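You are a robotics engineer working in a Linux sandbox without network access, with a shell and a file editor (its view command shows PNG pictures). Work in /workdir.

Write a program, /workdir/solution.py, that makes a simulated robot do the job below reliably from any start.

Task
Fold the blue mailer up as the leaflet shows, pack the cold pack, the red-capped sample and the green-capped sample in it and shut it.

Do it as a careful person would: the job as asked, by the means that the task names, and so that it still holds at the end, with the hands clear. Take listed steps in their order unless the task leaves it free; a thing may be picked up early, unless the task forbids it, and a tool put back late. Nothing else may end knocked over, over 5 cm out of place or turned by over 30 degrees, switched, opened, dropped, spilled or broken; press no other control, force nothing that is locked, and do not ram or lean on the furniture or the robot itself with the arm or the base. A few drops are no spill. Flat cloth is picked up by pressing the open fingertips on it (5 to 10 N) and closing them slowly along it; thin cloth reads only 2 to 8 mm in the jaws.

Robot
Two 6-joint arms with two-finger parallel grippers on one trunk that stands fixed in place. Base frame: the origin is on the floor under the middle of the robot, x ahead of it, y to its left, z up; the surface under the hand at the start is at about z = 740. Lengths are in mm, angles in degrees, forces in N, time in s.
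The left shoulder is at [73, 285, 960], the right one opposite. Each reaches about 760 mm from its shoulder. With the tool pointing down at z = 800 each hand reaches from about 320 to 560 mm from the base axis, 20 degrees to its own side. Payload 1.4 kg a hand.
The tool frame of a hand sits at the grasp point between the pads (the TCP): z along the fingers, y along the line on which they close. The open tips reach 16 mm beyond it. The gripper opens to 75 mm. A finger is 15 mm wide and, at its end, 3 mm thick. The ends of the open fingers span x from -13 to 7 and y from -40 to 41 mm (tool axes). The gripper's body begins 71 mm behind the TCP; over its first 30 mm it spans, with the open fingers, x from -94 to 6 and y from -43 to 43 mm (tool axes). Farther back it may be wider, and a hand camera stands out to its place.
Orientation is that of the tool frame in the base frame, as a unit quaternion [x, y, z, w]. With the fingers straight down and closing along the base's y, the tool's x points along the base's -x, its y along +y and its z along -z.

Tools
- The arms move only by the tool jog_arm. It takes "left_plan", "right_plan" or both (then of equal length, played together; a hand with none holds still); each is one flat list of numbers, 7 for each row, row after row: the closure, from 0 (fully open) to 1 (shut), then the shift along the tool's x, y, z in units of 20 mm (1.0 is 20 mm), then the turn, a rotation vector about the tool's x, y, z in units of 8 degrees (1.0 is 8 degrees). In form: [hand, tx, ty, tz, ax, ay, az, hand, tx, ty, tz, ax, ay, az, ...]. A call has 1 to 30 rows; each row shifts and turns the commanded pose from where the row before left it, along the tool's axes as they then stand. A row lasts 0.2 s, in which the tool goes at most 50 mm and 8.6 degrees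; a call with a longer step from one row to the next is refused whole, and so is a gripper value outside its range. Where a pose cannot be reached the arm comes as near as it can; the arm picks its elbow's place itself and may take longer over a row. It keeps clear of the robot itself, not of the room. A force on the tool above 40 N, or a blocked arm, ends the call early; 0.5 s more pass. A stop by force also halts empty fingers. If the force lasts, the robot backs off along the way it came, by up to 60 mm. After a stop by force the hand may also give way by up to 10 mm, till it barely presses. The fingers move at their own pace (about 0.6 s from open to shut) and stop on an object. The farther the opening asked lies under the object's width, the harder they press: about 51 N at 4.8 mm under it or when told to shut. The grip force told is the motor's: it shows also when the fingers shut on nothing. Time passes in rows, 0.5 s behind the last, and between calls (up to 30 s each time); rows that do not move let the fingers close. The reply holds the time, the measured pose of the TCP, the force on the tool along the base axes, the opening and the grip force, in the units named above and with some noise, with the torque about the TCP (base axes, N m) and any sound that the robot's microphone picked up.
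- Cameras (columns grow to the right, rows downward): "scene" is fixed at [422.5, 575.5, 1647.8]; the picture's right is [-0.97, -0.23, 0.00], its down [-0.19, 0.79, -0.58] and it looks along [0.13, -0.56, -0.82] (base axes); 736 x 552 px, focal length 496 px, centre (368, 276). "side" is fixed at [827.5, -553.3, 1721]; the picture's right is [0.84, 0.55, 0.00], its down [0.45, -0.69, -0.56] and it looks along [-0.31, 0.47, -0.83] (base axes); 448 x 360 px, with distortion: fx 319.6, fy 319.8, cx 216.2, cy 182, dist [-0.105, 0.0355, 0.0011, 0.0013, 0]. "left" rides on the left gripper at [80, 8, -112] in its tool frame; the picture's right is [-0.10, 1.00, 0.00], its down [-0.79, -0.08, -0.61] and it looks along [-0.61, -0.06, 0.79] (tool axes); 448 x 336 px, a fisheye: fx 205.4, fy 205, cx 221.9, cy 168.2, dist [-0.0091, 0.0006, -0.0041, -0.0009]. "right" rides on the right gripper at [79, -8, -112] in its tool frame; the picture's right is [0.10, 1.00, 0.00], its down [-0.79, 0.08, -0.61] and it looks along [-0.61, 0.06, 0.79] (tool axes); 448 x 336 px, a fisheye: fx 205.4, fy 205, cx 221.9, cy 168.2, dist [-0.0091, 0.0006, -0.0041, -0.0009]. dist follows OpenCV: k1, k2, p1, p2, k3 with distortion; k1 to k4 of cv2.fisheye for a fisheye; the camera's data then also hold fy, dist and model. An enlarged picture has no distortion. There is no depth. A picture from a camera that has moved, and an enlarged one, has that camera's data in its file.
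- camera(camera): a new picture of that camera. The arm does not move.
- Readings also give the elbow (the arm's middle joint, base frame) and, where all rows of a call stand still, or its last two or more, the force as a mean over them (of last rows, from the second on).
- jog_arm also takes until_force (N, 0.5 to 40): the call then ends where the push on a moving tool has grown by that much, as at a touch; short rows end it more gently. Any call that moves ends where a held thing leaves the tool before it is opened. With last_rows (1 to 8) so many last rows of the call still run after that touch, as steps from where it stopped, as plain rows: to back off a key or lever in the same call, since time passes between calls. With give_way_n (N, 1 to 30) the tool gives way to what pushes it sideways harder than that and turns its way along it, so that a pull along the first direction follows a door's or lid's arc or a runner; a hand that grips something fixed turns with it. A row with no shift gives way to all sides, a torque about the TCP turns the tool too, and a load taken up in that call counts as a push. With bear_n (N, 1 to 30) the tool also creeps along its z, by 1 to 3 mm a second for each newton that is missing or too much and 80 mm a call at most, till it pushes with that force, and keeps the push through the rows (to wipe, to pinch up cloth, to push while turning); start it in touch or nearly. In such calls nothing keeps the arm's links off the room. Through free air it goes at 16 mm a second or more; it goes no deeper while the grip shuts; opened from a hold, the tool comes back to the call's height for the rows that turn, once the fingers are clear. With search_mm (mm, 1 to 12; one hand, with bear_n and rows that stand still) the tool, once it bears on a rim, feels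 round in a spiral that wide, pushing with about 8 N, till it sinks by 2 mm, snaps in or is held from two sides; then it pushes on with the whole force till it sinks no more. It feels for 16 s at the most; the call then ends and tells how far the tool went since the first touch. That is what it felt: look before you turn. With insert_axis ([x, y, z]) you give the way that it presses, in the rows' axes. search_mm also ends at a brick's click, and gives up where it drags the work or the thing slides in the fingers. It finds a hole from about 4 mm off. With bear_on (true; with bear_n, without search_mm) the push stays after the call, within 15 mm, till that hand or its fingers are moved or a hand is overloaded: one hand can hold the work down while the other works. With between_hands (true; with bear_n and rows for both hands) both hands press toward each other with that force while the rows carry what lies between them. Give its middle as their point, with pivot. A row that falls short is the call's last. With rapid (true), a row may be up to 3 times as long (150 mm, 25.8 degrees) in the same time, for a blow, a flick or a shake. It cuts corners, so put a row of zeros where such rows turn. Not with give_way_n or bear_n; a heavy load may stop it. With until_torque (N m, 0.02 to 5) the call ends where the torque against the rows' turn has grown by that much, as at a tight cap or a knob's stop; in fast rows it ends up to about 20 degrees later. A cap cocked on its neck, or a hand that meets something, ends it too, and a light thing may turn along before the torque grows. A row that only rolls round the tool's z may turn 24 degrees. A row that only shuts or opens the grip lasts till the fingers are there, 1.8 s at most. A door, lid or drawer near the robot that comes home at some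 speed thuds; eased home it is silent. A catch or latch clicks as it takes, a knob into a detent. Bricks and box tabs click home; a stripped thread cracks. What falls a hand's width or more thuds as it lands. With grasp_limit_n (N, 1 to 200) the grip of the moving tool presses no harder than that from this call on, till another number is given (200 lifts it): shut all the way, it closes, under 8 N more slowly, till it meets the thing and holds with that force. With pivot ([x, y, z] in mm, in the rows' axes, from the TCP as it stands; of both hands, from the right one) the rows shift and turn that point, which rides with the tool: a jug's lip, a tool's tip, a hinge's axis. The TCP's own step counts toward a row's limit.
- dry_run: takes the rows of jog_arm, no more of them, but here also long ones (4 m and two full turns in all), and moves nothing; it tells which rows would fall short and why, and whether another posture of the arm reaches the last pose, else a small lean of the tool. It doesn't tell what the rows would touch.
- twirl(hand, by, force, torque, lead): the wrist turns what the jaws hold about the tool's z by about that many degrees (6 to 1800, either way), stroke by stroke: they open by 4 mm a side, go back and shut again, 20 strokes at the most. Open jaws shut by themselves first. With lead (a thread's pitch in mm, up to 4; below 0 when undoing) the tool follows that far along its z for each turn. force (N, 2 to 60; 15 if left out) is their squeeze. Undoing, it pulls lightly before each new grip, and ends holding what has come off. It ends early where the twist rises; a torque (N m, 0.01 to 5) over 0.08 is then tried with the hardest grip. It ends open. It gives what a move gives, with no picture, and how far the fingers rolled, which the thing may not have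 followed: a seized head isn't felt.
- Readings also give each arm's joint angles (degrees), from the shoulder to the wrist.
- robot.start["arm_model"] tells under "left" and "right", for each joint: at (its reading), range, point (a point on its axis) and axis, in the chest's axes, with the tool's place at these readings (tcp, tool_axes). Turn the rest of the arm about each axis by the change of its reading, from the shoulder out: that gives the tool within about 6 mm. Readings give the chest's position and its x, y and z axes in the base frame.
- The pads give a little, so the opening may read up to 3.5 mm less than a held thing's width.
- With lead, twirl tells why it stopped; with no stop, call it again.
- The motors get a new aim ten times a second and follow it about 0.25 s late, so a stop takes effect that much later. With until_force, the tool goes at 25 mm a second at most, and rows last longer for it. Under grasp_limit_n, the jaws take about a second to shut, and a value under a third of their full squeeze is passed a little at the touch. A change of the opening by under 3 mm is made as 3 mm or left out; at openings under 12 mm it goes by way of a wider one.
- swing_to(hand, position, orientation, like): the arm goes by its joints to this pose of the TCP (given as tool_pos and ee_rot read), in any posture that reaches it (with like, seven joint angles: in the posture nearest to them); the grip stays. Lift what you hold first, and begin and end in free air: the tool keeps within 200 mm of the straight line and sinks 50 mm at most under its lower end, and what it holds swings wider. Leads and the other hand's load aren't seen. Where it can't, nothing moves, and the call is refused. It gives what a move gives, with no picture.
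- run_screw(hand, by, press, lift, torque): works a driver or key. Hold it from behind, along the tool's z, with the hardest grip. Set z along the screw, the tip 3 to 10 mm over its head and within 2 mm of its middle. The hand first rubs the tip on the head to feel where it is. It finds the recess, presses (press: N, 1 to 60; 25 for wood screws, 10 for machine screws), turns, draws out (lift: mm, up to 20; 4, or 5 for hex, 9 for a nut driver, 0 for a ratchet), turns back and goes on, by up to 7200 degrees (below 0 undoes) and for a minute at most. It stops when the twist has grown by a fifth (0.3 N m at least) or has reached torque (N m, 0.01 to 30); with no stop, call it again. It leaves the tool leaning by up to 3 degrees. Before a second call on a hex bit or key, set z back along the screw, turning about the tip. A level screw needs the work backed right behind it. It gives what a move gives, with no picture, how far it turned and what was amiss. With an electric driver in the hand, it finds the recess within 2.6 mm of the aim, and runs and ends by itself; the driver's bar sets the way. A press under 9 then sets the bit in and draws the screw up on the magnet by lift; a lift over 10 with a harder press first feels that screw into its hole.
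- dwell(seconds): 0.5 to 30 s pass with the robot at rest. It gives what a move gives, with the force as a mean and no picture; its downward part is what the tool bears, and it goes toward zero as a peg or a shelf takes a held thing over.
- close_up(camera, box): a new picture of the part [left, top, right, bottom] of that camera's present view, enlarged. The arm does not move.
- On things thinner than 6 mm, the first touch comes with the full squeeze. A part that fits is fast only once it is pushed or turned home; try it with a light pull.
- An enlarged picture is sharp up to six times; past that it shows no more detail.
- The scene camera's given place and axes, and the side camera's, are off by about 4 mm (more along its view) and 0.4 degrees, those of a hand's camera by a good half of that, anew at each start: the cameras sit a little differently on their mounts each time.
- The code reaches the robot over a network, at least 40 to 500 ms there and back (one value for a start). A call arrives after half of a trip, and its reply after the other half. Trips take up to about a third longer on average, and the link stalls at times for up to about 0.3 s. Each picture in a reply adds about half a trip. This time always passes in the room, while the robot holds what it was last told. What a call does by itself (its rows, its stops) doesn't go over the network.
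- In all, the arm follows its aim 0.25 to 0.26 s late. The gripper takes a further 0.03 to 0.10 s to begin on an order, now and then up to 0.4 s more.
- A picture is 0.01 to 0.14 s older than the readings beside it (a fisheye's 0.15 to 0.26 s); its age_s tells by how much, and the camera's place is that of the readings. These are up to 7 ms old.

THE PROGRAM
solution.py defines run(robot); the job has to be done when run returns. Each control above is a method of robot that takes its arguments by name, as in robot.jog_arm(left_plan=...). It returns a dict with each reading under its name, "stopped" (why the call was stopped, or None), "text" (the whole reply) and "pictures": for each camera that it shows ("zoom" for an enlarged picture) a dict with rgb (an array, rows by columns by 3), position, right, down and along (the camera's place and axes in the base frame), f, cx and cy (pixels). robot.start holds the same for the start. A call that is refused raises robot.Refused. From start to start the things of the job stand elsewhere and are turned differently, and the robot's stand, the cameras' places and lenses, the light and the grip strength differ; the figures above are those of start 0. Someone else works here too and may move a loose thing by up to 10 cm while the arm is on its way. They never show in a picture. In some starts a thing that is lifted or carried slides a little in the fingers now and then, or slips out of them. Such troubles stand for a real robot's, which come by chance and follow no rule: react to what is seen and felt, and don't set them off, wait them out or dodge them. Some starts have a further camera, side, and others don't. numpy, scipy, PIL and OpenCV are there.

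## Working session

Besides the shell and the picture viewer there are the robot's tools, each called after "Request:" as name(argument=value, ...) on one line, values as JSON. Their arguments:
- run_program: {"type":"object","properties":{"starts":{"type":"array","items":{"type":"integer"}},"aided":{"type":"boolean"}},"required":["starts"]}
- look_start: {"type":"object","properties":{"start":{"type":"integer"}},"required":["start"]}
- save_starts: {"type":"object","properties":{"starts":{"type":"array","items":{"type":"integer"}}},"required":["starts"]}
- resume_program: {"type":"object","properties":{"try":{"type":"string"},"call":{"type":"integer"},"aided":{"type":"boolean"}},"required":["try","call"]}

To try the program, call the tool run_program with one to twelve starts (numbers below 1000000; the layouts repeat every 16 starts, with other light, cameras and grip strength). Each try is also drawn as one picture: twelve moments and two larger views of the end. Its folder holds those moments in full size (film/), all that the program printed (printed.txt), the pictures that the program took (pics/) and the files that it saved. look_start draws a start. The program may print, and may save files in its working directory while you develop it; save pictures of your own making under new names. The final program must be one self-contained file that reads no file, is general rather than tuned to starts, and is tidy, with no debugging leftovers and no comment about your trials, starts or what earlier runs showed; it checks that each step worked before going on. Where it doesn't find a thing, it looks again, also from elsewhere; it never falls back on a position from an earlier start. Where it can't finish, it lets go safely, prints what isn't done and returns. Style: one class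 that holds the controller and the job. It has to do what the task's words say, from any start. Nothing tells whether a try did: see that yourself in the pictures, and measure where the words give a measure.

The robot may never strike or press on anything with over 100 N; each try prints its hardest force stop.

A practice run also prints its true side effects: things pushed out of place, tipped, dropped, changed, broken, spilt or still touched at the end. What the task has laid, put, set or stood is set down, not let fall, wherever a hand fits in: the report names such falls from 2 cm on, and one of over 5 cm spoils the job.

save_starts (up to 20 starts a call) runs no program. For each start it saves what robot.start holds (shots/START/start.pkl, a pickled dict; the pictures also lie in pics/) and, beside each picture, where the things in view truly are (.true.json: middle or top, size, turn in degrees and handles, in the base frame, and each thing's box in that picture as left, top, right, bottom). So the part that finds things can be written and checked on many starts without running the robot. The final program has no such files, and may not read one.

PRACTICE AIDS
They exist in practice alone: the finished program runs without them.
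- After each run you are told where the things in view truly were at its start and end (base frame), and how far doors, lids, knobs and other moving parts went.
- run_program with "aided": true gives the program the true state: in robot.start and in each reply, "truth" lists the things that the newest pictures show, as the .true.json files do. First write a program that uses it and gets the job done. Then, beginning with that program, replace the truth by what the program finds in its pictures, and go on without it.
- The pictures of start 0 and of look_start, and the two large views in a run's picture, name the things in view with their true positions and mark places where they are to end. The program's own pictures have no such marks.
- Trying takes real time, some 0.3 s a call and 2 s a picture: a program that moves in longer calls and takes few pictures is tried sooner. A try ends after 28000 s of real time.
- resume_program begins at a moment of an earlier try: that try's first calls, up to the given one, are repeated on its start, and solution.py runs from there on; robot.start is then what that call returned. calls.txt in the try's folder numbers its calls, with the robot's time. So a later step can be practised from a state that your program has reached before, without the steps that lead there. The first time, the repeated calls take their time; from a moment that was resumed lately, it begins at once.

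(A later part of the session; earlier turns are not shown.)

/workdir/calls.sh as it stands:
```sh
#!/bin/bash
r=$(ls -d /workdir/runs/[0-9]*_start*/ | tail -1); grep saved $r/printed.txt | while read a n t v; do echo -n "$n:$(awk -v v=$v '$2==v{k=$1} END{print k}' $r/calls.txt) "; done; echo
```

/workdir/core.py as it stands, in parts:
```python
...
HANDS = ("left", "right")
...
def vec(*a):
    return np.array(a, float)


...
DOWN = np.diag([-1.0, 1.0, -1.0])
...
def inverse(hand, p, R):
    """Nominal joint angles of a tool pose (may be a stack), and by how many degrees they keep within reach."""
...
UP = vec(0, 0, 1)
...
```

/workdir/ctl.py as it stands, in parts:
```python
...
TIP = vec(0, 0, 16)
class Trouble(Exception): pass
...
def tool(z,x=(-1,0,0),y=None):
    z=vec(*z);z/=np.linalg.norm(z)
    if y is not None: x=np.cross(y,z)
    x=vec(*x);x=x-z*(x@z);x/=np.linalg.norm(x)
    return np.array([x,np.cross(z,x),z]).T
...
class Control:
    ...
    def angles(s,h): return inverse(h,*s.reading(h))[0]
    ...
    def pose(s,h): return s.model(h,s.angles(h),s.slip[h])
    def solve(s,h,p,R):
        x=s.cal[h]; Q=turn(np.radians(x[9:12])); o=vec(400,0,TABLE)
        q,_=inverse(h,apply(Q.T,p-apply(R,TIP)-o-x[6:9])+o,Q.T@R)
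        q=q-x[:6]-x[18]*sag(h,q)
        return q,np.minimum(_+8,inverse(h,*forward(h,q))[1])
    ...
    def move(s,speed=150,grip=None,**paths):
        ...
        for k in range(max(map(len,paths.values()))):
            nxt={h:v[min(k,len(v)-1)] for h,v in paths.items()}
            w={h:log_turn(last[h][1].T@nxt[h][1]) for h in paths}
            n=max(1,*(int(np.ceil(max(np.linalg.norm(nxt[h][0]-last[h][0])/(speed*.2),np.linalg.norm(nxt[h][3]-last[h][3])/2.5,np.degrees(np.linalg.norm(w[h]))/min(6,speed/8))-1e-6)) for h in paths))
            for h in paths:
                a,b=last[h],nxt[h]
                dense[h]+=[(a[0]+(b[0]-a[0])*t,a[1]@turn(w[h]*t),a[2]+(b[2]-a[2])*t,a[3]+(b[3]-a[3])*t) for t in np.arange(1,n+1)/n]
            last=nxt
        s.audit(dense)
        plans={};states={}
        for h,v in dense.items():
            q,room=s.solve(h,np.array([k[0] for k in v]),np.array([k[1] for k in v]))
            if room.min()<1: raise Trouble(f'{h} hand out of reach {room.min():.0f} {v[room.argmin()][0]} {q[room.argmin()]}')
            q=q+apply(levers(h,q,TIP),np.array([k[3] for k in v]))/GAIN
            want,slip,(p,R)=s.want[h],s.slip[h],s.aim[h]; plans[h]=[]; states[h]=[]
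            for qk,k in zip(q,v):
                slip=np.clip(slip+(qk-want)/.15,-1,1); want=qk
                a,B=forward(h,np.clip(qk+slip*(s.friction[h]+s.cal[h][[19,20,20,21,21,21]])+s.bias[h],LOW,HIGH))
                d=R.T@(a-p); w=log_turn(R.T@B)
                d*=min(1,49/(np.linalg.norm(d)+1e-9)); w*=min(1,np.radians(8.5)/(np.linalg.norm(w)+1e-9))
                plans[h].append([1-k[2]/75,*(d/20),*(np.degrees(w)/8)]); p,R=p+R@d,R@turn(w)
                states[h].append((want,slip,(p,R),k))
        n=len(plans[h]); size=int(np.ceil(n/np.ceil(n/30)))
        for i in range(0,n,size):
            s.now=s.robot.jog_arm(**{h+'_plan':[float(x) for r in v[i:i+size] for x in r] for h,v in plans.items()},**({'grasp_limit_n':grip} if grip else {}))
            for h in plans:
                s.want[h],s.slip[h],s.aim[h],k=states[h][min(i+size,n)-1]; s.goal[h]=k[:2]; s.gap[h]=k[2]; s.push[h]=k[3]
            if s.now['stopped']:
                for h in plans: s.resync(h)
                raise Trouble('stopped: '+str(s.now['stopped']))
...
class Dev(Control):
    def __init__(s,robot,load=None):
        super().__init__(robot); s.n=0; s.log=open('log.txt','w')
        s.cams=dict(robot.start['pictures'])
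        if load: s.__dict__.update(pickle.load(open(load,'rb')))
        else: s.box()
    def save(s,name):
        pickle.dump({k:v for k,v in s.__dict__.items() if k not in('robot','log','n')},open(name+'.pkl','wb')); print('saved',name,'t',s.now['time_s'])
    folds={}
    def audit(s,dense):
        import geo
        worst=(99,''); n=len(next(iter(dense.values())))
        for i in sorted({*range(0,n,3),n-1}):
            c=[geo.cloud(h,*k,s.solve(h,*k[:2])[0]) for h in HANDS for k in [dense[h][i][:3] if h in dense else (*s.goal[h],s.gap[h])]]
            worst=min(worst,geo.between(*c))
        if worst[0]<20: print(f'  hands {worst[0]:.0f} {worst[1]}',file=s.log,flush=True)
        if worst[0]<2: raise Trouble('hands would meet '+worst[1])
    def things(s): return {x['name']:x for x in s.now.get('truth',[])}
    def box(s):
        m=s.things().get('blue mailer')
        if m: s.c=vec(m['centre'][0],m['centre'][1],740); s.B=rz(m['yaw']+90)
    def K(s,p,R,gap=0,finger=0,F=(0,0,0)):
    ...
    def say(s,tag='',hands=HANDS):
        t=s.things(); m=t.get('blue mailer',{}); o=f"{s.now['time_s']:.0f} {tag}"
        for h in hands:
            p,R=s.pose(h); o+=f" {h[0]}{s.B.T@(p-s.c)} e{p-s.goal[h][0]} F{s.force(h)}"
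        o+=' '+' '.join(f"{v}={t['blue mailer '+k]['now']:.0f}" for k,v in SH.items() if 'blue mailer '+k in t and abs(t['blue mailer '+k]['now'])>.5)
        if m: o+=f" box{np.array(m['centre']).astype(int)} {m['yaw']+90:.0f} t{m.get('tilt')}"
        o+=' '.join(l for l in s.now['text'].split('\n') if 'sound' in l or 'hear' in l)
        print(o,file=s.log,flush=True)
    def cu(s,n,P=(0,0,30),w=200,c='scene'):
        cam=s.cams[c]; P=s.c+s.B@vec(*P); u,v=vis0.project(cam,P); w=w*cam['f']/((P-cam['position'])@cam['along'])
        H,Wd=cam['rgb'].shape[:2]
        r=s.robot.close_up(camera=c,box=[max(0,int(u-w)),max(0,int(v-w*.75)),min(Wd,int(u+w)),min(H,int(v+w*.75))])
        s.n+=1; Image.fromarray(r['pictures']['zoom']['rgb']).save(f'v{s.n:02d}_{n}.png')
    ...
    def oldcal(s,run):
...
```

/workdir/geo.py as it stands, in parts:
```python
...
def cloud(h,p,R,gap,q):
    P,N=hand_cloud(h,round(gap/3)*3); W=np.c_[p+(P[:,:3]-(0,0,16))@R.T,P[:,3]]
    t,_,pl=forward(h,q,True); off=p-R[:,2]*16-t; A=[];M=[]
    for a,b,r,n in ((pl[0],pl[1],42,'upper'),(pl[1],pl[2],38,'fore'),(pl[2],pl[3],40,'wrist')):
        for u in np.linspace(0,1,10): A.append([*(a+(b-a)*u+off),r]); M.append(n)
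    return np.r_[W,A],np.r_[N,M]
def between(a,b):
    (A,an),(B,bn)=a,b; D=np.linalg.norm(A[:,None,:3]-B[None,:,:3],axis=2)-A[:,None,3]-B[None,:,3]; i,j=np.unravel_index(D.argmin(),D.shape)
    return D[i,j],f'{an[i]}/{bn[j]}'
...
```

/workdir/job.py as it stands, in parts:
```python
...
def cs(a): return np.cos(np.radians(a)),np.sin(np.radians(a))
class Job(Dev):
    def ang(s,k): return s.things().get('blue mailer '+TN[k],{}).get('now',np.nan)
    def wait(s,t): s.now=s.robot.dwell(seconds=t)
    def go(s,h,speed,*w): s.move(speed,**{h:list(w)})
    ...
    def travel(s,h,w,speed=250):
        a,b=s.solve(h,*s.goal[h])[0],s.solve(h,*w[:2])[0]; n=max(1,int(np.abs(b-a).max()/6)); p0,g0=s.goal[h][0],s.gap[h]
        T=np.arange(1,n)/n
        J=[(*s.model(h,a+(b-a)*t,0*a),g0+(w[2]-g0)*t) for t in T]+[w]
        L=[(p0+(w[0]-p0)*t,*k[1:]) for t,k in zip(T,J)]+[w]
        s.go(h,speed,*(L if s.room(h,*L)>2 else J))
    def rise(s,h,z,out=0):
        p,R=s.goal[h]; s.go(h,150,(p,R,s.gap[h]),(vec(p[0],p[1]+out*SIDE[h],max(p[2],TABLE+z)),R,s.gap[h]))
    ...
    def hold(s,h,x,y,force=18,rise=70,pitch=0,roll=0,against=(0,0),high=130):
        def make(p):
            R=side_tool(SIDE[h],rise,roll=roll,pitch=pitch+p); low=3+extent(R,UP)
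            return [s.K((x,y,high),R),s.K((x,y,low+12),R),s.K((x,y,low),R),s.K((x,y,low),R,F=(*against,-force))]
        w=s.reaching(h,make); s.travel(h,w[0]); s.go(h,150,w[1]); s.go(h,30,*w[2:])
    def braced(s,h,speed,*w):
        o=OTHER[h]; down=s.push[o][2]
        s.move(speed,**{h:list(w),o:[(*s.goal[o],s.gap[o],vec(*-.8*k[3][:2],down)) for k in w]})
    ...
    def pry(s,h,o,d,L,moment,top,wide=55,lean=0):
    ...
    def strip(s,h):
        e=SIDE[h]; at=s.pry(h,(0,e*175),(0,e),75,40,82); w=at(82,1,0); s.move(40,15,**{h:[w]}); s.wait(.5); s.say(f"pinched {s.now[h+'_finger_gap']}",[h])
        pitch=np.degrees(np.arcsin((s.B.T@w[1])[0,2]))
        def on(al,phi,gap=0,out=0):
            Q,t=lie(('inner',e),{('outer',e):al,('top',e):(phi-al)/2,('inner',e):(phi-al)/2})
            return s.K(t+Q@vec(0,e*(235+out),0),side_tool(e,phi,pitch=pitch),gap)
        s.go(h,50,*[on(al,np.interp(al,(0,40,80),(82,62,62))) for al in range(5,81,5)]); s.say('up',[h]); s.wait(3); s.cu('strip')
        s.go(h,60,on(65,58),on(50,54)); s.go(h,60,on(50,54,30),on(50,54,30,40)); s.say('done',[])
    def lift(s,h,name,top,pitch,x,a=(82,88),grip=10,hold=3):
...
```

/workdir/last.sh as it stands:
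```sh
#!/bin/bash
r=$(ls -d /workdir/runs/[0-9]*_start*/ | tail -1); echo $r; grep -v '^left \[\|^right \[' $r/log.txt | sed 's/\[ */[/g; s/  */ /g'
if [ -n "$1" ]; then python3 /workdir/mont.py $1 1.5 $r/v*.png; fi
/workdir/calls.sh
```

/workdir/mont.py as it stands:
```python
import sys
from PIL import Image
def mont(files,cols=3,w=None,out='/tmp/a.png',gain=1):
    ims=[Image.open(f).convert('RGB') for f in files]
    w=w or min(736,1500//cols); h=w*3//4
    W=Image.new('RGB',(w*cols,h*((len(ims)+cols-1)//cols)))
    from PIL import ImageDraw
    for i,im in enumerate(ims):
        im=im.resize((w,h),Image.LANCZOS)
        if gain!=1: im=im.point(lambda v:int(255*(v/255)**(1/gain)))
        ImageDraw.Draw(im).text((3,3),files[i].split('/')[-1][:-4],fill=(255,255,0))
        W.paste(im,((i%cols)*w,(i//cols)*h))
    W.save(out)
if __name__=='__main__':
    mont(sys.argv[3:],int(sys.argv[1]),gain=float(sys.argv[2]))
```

```bash
cd /workdir; cat runs/035_start6/calls.txt | tail -8; python3 - <<'E'
s=open('/workdir/ctl.py').read()
s=s.replace("            for h in plans:\n                s.want[h],","            s.heard()\n            for h in plans:\n                s.want[h],")
s=s.replace("    folds={}\n","""    folds={}
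    def heard(s):
        for l in s.now['text'].split('\\n'):
            if l.strip() and not l.startswith(('time_s','left_','right_','chest','left joints allow','right joints allow','truth')): print('  >>',s.now['time_s'],l[:250],file=s.log,flush=True)
""")
s=s.replace("        o+=' '.join(l for l in s.now['text'].split('\\n') if 'sound' in l or 'hear' in l)\n","")
open('/workdir/ctl.py','w').write(s)
E
cat > solution.py <<'E'
import sys; sys.path.insert(0,'/workdir')
from job import *
def run(robot):
    s=Job(robot,load='/workdir/runs/035_start6/s0.pkl'); h='left'; d=vec(-1,0,0); o=vec(-61.5,40,0); L=73; N=7; gap=70;tilt=8
    R=tool(-UP*cs(tilt)[0]-d*cs(tilt)[1],(0,1,0)); f=np.sign(R[:,1]@d); s.box()
    K=lambda u,z,fu=0,fz=0:s.K(o+d*u+UP*(z+.3),R,gap,f,d*fu+UP*fz)
    s.travel(h,K(L+10,60))
    s.go(h,80,K(L+8,14)); s.go(h,30,K(L+6,0),K(L+6,0,0,-3)); s.braced(h,20,K(L,0,-4,-3),K(L,0,-N-2,-3))
    rho=L-3.4
    for a in (0,1,2,3,4,5,6,7,8,9,10,11,12,13,15,17,19,21,24,27,30):
        c,n=cs(a); s.braced(h,15,K(rho*c,rho*n,-N*c,-N*n)); e=s.pose(h)[0]-s.goal[h][0]
        print(a,f'h{73*cs(s.ang("front"))[1]:.1f} z{e[2]+rho*n:.1f} e{e}',s.now['left_force'],s.now['left_ft_torque'],(inverse(h,*s.aim[h])[0]-s.angles(h)),file=s.log,flush=True)
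        if e[0]>12: break
    s.say('end'); s.braced(h,60,K(L-5,45),K(L+8,45)); s.say('up'); s.go(h,150,K(L+8,12)); s.say('down')
E
```

```text
6 14.7 s jog_arm
7 16.9 s jog_arm
8 18.4 s jog_arm
9 21.4 s jog_arm
10 23.2 s jog_arm
11 24.2 s jog_arm
12 25.9 s jog_arm
13 27.7 s jog_arm
```

Request:
resume_program(try="035_start6", call=4, aided=true)

```text
start 6: the program ran to its end; ended at 35 s after 22 calls; force stops 0; side effects: lab box is still touched; picture: runs/036_start6/film.png
truly, at the start (base frame, mm): blue mailer middle [399.0, 61.0, 741.0], turned -90.0 degrees; cold pack middle [406.0, 515.0, 748.0], turned 102.0 degrees; blue mailer inside top [403.0, 61.0, 743.0], turned -90.0 degrees; red-capped sample middle [334.0, -288.0, 748.0], turned -31.0 degrees; green-capped sample middle [502.0, -273.0, 748.0], turned -165.0 degrees; blue mailer left front ear middle [302.0, 184.0, 741.0], turned to -0.0 degrees (shut 90.0, open 0.0); blue mailer right front ear middle [302.0, -62.0, 741.0], turned to -0.0 degrees (shut 90.0, open 0.0); blue mailer front wall middle [301.0, 61.0, 741.0], turned to 0.0 degrees (shut 90.0, open 0.0); blue mailer left outer wall middle [399.0, 196.0, 741.0], turned to 0.0 degrees (shut 90.0, open 0.0); blue mailer left wall top middle [399.0, 236.0, 741.0], turned to 0.0 degrees (shut 90.0, open 0.0); blue mailer right outer wall middle [399.0, -74.0, 741.0], turned to 0.0 degrees (shut 90.0, open 0.0); blue mailer right wall top middle [399.0, -114.0, 741.0], turned to 0.0 degrees (shut 90.0, open 0.0); blue mailer left inner wall middle [399.0, 275.0, 741.0], turned to 0.0 degrees (shut 90.0, open 0.0); blue mailer right inner wall middle [399.0, -153.0, 741.0], turned to 0.0 degrees (shut 90.0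, open 0.0); blue mailer left back ear middle [496.0, 184.0, 741.0], turned to 0.0 degrees (shut 90.0, open 0.0); blue mailer back wall middle [497.0, 61.0, 741.0], turned to -0.0 degrees (shut 90.0, open 0.0)
truly, at the end (base frame, mm): blue mailer middle [399.0, 61.0, 741.0], turned -90.0 degrees; cold pack middle [406.0, 515.0, 748.0], turned 102.0 degrees; blue mailer inside top [403.0, 61.0, 743.0], turned -90.0 degrees; red-capped sample middle [334.0, -288.0, 748.0], turned -31.0 degrees; green-capped sample middle [502.0, -273.0, 748.0], turned -165.0 degrees; blue mailer front wall middle [302.0, 61.0, 742.0], turned to -0.0 degrees (shut 90.0, open 0.0); blue mailer back wall middle [498.0, 61.0, 741.0], turned to 0.0 degrees (shut 90.0, open 0.0); blue mailer left front ear middle [303.0, 184.0, 742.0], turned to -0.0 degrees (shut 90.0, open 0.0); blue mailer right back ear middle [496.0, -62.0, 742.0], turned to 0.0 degrees (shut 90.0, open 0.0); blue mailer right outer wall middle [399.0, -74.0, 742.0], turned to 0.0 degrees (shut 90.0, open 0.0); blue mailer left outer wall middle [400.0, 196.0, 742.0], turned to 0.1 degrees (shut 90.0, open 0.0); blue mailer right wall top middle [399.0, -114.0, 742.0], turned to -0.0 degrees (shut 90.0, open 0.0); blue mailer lid middle [594.0, 61.0, 742.0], turned to -0.0 degrees (shut 90.0, open 0.0); blue mailer left back ear middle [496.0, 184.0, 742.0], turned to 0.0 degrees (shut 90.0, open 0.0); blue mailer right front ear middle [302.0, -61.0, 742.0], turned to 0.0 degrees (shut 90.0, open 0.0); blue mailer right lid wing middle [594.0, -54.0, 742.0], turned to 0.0 degrees (shut 90.0, open 0.0)
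truly, parts that move: blue mailer left front ear turns from 90 (shut) to 0 (open) degrees: -0 at the start, -0 to -0 on the way, -0 at the end; blue mailer right front ear turns from 90 (shut) to 0 (open) degrees: -0 at the start, -0 to -0 on the way, 0 at the end; blue mailer front wall turns from 90 (shut) to 0 (open) degrees: 0 at the start, 0 to 9.8 on the way, -0 at the end; blue mailer left outer wall turns from 90 (shut) to 0 (open) degrees: 0 at the start, 0 to 0.1 on the way, 0.1 at the end; blue mailer left wall top turns from 90 (shut) to 0 (open) degrees: 0 at the start, 0 to 0 on the way, -0 at the end; blue mailer right outer wall turns from 90 (shut) to 0 (open) degrees: 0 at the start, 0 to 0 on the way, 0 at the end; blue mailer right wall top turns from 90 (shut) to 0 (open) degrees: 0 at the start, 0 to 0 on the way, -0 at the end; blue mailer left inner wall turns from 90 (shut) to 0 (open) degrees: 0 at the start, 0 to 0 on the way, -0 at the end
```

```bash
cd /workdir; ./last.sh | cut -c1-400
```

```text
/workdir/runs/036_start6/
 >> 18.2 left hand out of reach, approached as far as the arm can: row 4 (row 4: the arm would meet the other arm; short by 5.0 mm and 1.0 degrees)
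0 h2.4 z1.5 e[0.5 1.7 1.5] [-6.9, 0.9, -1.5] [-0.03, 0.03, -0.02] [1.2 -1.2 -2.3 -6.2 4.4 2.1]
1 h2.5 z1.6 e[0.6 1.8 0.4] [-6.5, 0.6, -1.8] [-0.01, -0.01, 0.03] [1.2 -1.4 -2.2 -6.1 4.3 2.1]
2 h2.5 z1.8 e[0.7 1.7 -0.6] [-5.5, -0.5, -2.9] [-0.04, -0.01, 0.01] [1.2 -1.5 -2.3 -5.8 4.4 2.1]
3 h2.7 z2.0 e[0.6 1.8 -1.6] [-5.3, -0.5, -1.9] [-0.05, -0.01, 0.04] [1.2 -1.6 -2.4 -5.6 4.3 2.1]
4 h3.4 z2.6 e[0.6 1.8 -2.2] [-6.7, 0.7, -3.0] [-0.08, -0.02, 0.03] [1.2 -1.8 -2.2 -5.6 4.2 2.2]
5 h3.9 z3.4 e[0.4 1.9 -2.6] [-6.9, 0.2, -4.8] [-0.06, -0.02, 0.03] [1.3 -1.8 -2.3 -5.5 4.2 2.2]
6 h5.0 z4.1 e[0.3 1.9 -3.2] [-6.7, 0.7, -3.5] [-0.09, 0.02, 0.05] [1.3 -1.9 -2.3 -5.4 4.1 2.2]
7 h6.6 z5.4 e[0.2 1.8 -3.1] [-5.7, -0.7, -3.6] [-0.08, -0.02, 0.01] [1.1 -1.9 -2. -5.7 4.4 2.1]
8 h6.6 z5.4 e[0.1 1.9 -4.3] [-6.0, 0.2, -3.7] [-0.07, -0.04, 0.06] [1.1 -2.1 -2.1 -5.4 4.4 2.1]
9 h7.9 z7.1 e[0. 1.8 -3.8] [-5.4, -0.2, -2.2] [-0.1, 0.01, 0.04] [1.2 -1.9 -2.2 -5.4 4.2 2.2]
10 h8.0 z7.2 e[-0.1 1.8 -4.9] [-5.8, -0.2, -3.8] [-0.07, -0.01, 0.01] [1.2 -2. -2.2 -5.1 4.2 2.2]
11 h9.8 z9.1 e[-0.1 2.1 -4.2] [-5.5, 0.3, -3.6] [-0.05, -0.03, 0.06] [1.1 -1.8 -2.3 -5.2 4.2 2.1]
12 h9.8 z9.1 e[-0.4 2.1 -5.4] [-6.3, -0.4, -2.8] [-0.07, -0.01, 0.06] [1.1 -1.9 -2.4 -4.9 4.2 2.1]
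13 h11.2 z10.2 e[-0.3 1.8 -5.5] [-7.0, 0.6, -3.8] [-0.05, -0.08, 0.06] [1.2 -2. -2.2 -5. 4.2 1.9]
15 h12.4 z11.7 e[-1. 1.9 -6.3] [-6.4, -0.2, -3.0] [-0.07, -0.06, 0.05] [1.2 -1.9 -2.5 -4.6 4.2 1.9]
17 h-0.0 z24.5 e[23.2 -10.2 4.2] [-0.1, -1.3, -2.0] [-0.04, 0.16, 0.07] [0.7 -1. -1.2 -1.5 1.7 1.1]
33 end l[-70.2 29.8 29.7] e[23.2 -10.2 4.2] F[2.1 0.4 1.3] r[41.7 -25.7 -0.8] e[-6.3 -5.7 -6. ] F[-4.6 -0.6 -16.6] box[399 61 741] 0 t0
34 up l[-111.6 43. 48.2] e[-3.7 3. -2. ] F[0. -0.7 2.1] r[46.3 -26.1 -0.2] e[-1.7 -6.1 -5.3] F[0.4 -0.5 -17. ] box[399 61 741] 0 t0
35 down l[-115.1 44.1 14.2] e[-7.2 4.1 -3. ] F[0.9 -0.1 -1.6] r[46.3 -26.2 -0.2] e[-1.7 -6.2 -5.3] F[0.4 -0.5 -16.9] box[399 61 741] 0 t0
```

```bash
cd /workdir
python3 - <<'E'
s=open('/workdir/ctl.py').read()
s=s.replace("        s.audit(dense)\n","")
s=s.replace("        n=len(plans[h]); size=","        s.audit(states)\n        n=len(plans[h]); size=")
i=s.index("    def audit("); j=s.index("    def things(")
s=s[:i]+'''    def audit(s,states):
        import geo
        real=cmd=(999,''); n=len(next(iter(states.values())))
        for i in sorted({*range(0,n,3),n-1}):
            st={h:states[h][i][2:] if h in states else (s.aim[h],(*s.goal[h],s.gap[h])) for h in HANDS}
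            real=min(real,geo.between(*[geo.cloud(h,*k[:3],s.solve(h,*k[:2])[0]) for h,(a,k) in st.items()]))
            cmd=min(cmd,geo.between(*[geo.cloud(h,a[0]+a[1]@TIP,a[1],k[2],inverse(h,*a)[0]) for h,(a,k) in st.items()]))
        if min(real,cmd)[0]<40: print(f'  hands {real[0]:.0f} {real[1]} cmd {cmd[0]:.0f} {cmd[1]}',file=s.log,flush=True)
        if real[0]<2: raise Trouble('hands would meet '+real[1])
'''+s[j:]
open('/workdir/ctl.py','w').write(s)
E
cat > solution.py <<'E'
import sys; sys.path.insert(0,'/workdir')
from job import *
def run(robot):
    s=Job(robot); s.oldcal('005_start6'); K=s.K
    try:
        s.travel('left',K((-60,260,150),DOWN,75))
        s.hold('right',-40,-45,18); s.save('s0')
        s.pry('left',(-82,95),(0,1),57.4,35,82); s.save('s1')
        on=s.lift('left','front',75,0,-98,a=(82,75)); s.cu('up'); s.go('left',40,on(60),on(48,0,0)); s.move(60,200,left=[on(48,30,0)]); s.wait(.5); s.rise('left',130); s.say('done',[]); s.cu('done'); s.save('s2')
    except Trouble as e: print(e)
E
```

```text
(no output)
```

Request:
run_program(starts=[6], aided=true)

```text
start 6: the program ran to its end; ended at 49 s after 25 calls; force stops 0; side effects: lab box is still touched; picture: runs/037_start6/film.png
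truly, at the start (base frame, mm): blue mailer middle [399.0, 61.0, 741.0], turned -90.0 degrees; cold pack middle [406.0, 515.0, 748.0], turned 102.0 degrees; blue mailer inside top [403.0, 61.0, 743.0], turned -90.0 degrees; red-capped sample middle [334.0, -288.0, 748.0], turned -31.0 degrees; green-capped sample middle [502.0, -273.0, 748.0], turned -165.0 degrees; blue mailer left front ear middle [302.0, 184.0, 741.0], turned to -0.0 degrees (shut 90.0, open 0.0); blue mailer right front ear middle [302.0, -62.0, 741.0], turned to -0.0 degrees (shut 90.0, open 0.0); blue mailer front wall middle [301.0, 61.0, 741.0], turned to 0.0 degrees (shut 90.0, open 0.0); blue mailer left outer wall middle [399.0, 196.0, 741.0], turned to 0.0 degrees (shut 90.0, open 0.0); blue mailer left wall top middle [399.0, 236.0, 741.0], turned to 0.0 degrees (shut 90.0, open 0.0); blue mailer right outer wall middle [399.0, -74.0, 741.0], turned to 0.0 degrees (shut 90.0, open 0.0); blue mailer right wall top middle [399.0, -114.0, 741.0], turned to 0.0 degrees (shut 90.0, open 0.0); blue mailer left inner wall middle [399.0, 275.0, 741.0], turned to 0.0 degrees (shut 90.0, open 0.0); blue mailer right inner wall middle [399.0, -153.0, 741.0], turned to 0.0 degrees (shut 90.0, open 0.0); blue mailer left back ear middle [496.0, 184.0, 741.0], turned to 0.0 degrees (shut 90.0, open 0.0); blue mailer back wall middle [497.0, 61.0, 741.0], turned to -0.0 degrees (shut 90.0, open 0.0)
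truly, at the end (base frame, mm): blue mailer middle [399.0, 61.0, 741.0], turned -90.0 degrees; cold pack middle [406.0, 515.0, 748.0], turned 102.0 degrees; blue mailer inside top [403.0, 61.0, 743.0], turned -90.0 degrees; red-capped sample middle [334.0, -288.0, 748.0], turned -31.0 degrees; green-capped sample middle [502.0, -273.0, 748.0], turned -165.0 degrees; blue mailer front wall middle [301.0, 61.0, 741.0], turned to 0.0 degrees (shut 90.0, open 0.0); blue mailer right front ear middle [302.0, -62.0, 742.0], turned to 0.0 degrees (shut 90.0, open 0.0); blue mailer right outer wall middle [399.0, -74.0, 741.0], turned to 0.0 degrees (shut 90.0, open 0.0); blue mailer right wall top middle [399.0, -114.0, 742.0], turned to -0.0 degrees (shut 90.0, open 0.0); blue mailer back wall middle [497.0, 61.0, 742.0], turned to -0.0 degrees (shut 90.0, open 0.0); blue mailer left front ear middle [302.0, 184.0, 744.0], turned to 4.5 degrees (shut 90.0, open 0.0); blue mailer right back ear middle [496.0, -62.0, 741.0], turned to 0.0 degrees (shut 90.0, open 0.0); blue mailer left outer wall middle [399.0, 196.0, 742.0], turned to 0.0 degrees (shut 90.0, open 0.0); blue mailer right inner wall middle [399.0, -153.0, 742.0], turned to -0.0 degrees (shut 90.0, open 0.0); blue mailer left wall top middle [399.0, 236.0, 742.0], turned to -0.0 degrees (shut 90.0, open 0.0); blue mailer left inner wall middle [399.0, 275.0, 742.0], turned to -0.0 degrees (shut 90.0, open 0.0)
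truly, parts that move: blue mailer left front ear turns from 90 (shut) to 0 (open) degrees: -0 at the start, -0 to 6.9 on the way, 4.5 at the end; blue mailer right front ear turns from 90 (shut) to 0 (open) degrees: -0 at the start, -0 to -0 on the way, 0 at the end; blue mailer front wall turns from 90 (shut) to 0 (open) degrees: 0 at the start, 0 to 0 on the way, 0 at the end; blue mailer left outer wall turns from 90 (shut) to 0 (open) degrees: 0 at the start, 0 to 0 on the way, 0 at the end; blue mailer left wall top turns from 90 (shut) to 0 (open) degrees: 0 at the start, 0 to 0 on the way, -0 at the end; blue mailer right outer wall turns from 90 (shut) to 0 (open) degrees: 0 at the start, 0 to 0 on the way, 0 at the end; blue mailer right wall top turns from 90 (shut) to 0 (open) degrees: 0 at the start, 0 to 0 on the way, -0 at the end; blue mailer left inner wall turns from 90 (shut) to 0 (open) degrees: 0 at the start, 0 to 0 on the way, -0 at the end
saved s0 t 8.2
saved s1 t 27.6
saved s2 t 48.4
```

```bash
cd /workdir; ./last.sh 2 2>&1 | cut -c1-300
```

```text
/workdir/runs/037_start6/
14 in l[-83. 122.4 4. ] e[-1. -2.8 -0.1] F[0.2 -9.1 -3.4] box[399 61 741] 0 t0
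18 27 l[-82.9 117.3 25.8] e[-0.9 0.9 -3.1] F[-0.1 -5.4 0.8] lfe=7 box[399 61 741] 0 t0
20 54 l[-79.8 85.3 43.8] e[2.2 -14.6 -4.5] F[0. 0.8 2.3] lfe=4 box[399 61 741] 0 t0
23 rest lfe=4 box[399 61 741] 0 t0
28 82 l[-81.8 79.6 45.3] e[0.2 -3.9 -0.9] F[-0.3 0.5 0. ] lfe=4 box[399 61 741] 0 t0
33 pinched 0.0 1.5 l[-100.2 101.6 42. ] e[-2.2 0.8 -1.1] F[0.5 0.8 0.9] lfe=4 box[399 61 741] 0 t0
35 25 l[-70.5 101.3 53.1] e[4. -1.4 -0.7] F[0.1 0.5 2.6] lfe=4 box[399 61 741] 0 t0
37 50 l[-43.2 103.7 52.4] e[5.8 -1. -1.2] F[0.1 1.2 2.8] lfe=4 box[399 61 741] 0 t0
39 75 l[-17.8 106. 41. ] e[8.2 -1. -1.8] F[-0.1 0.3 -0.7] lfe=4 box[399 61 741] 0 t0
48 done lfe=4 box[399 61 741] 0 t0
s0:4 s1:12 s2:24 
```

```bash
cd /workdir; ls
```

```text
__pycache__
calls.sh
core.py
ctl.py
fing.py
fitfk.py
geo.py
geo0.py
id1.py
id2.py
id3.py
id4.py
id5.py
id6.py
ik1.py
job.py
kin.py
last.sh
lib0.py
mont.py
pics
rect.py
runs
shots
solution.py
start0
t1.py
t2.py
vis0.py
```

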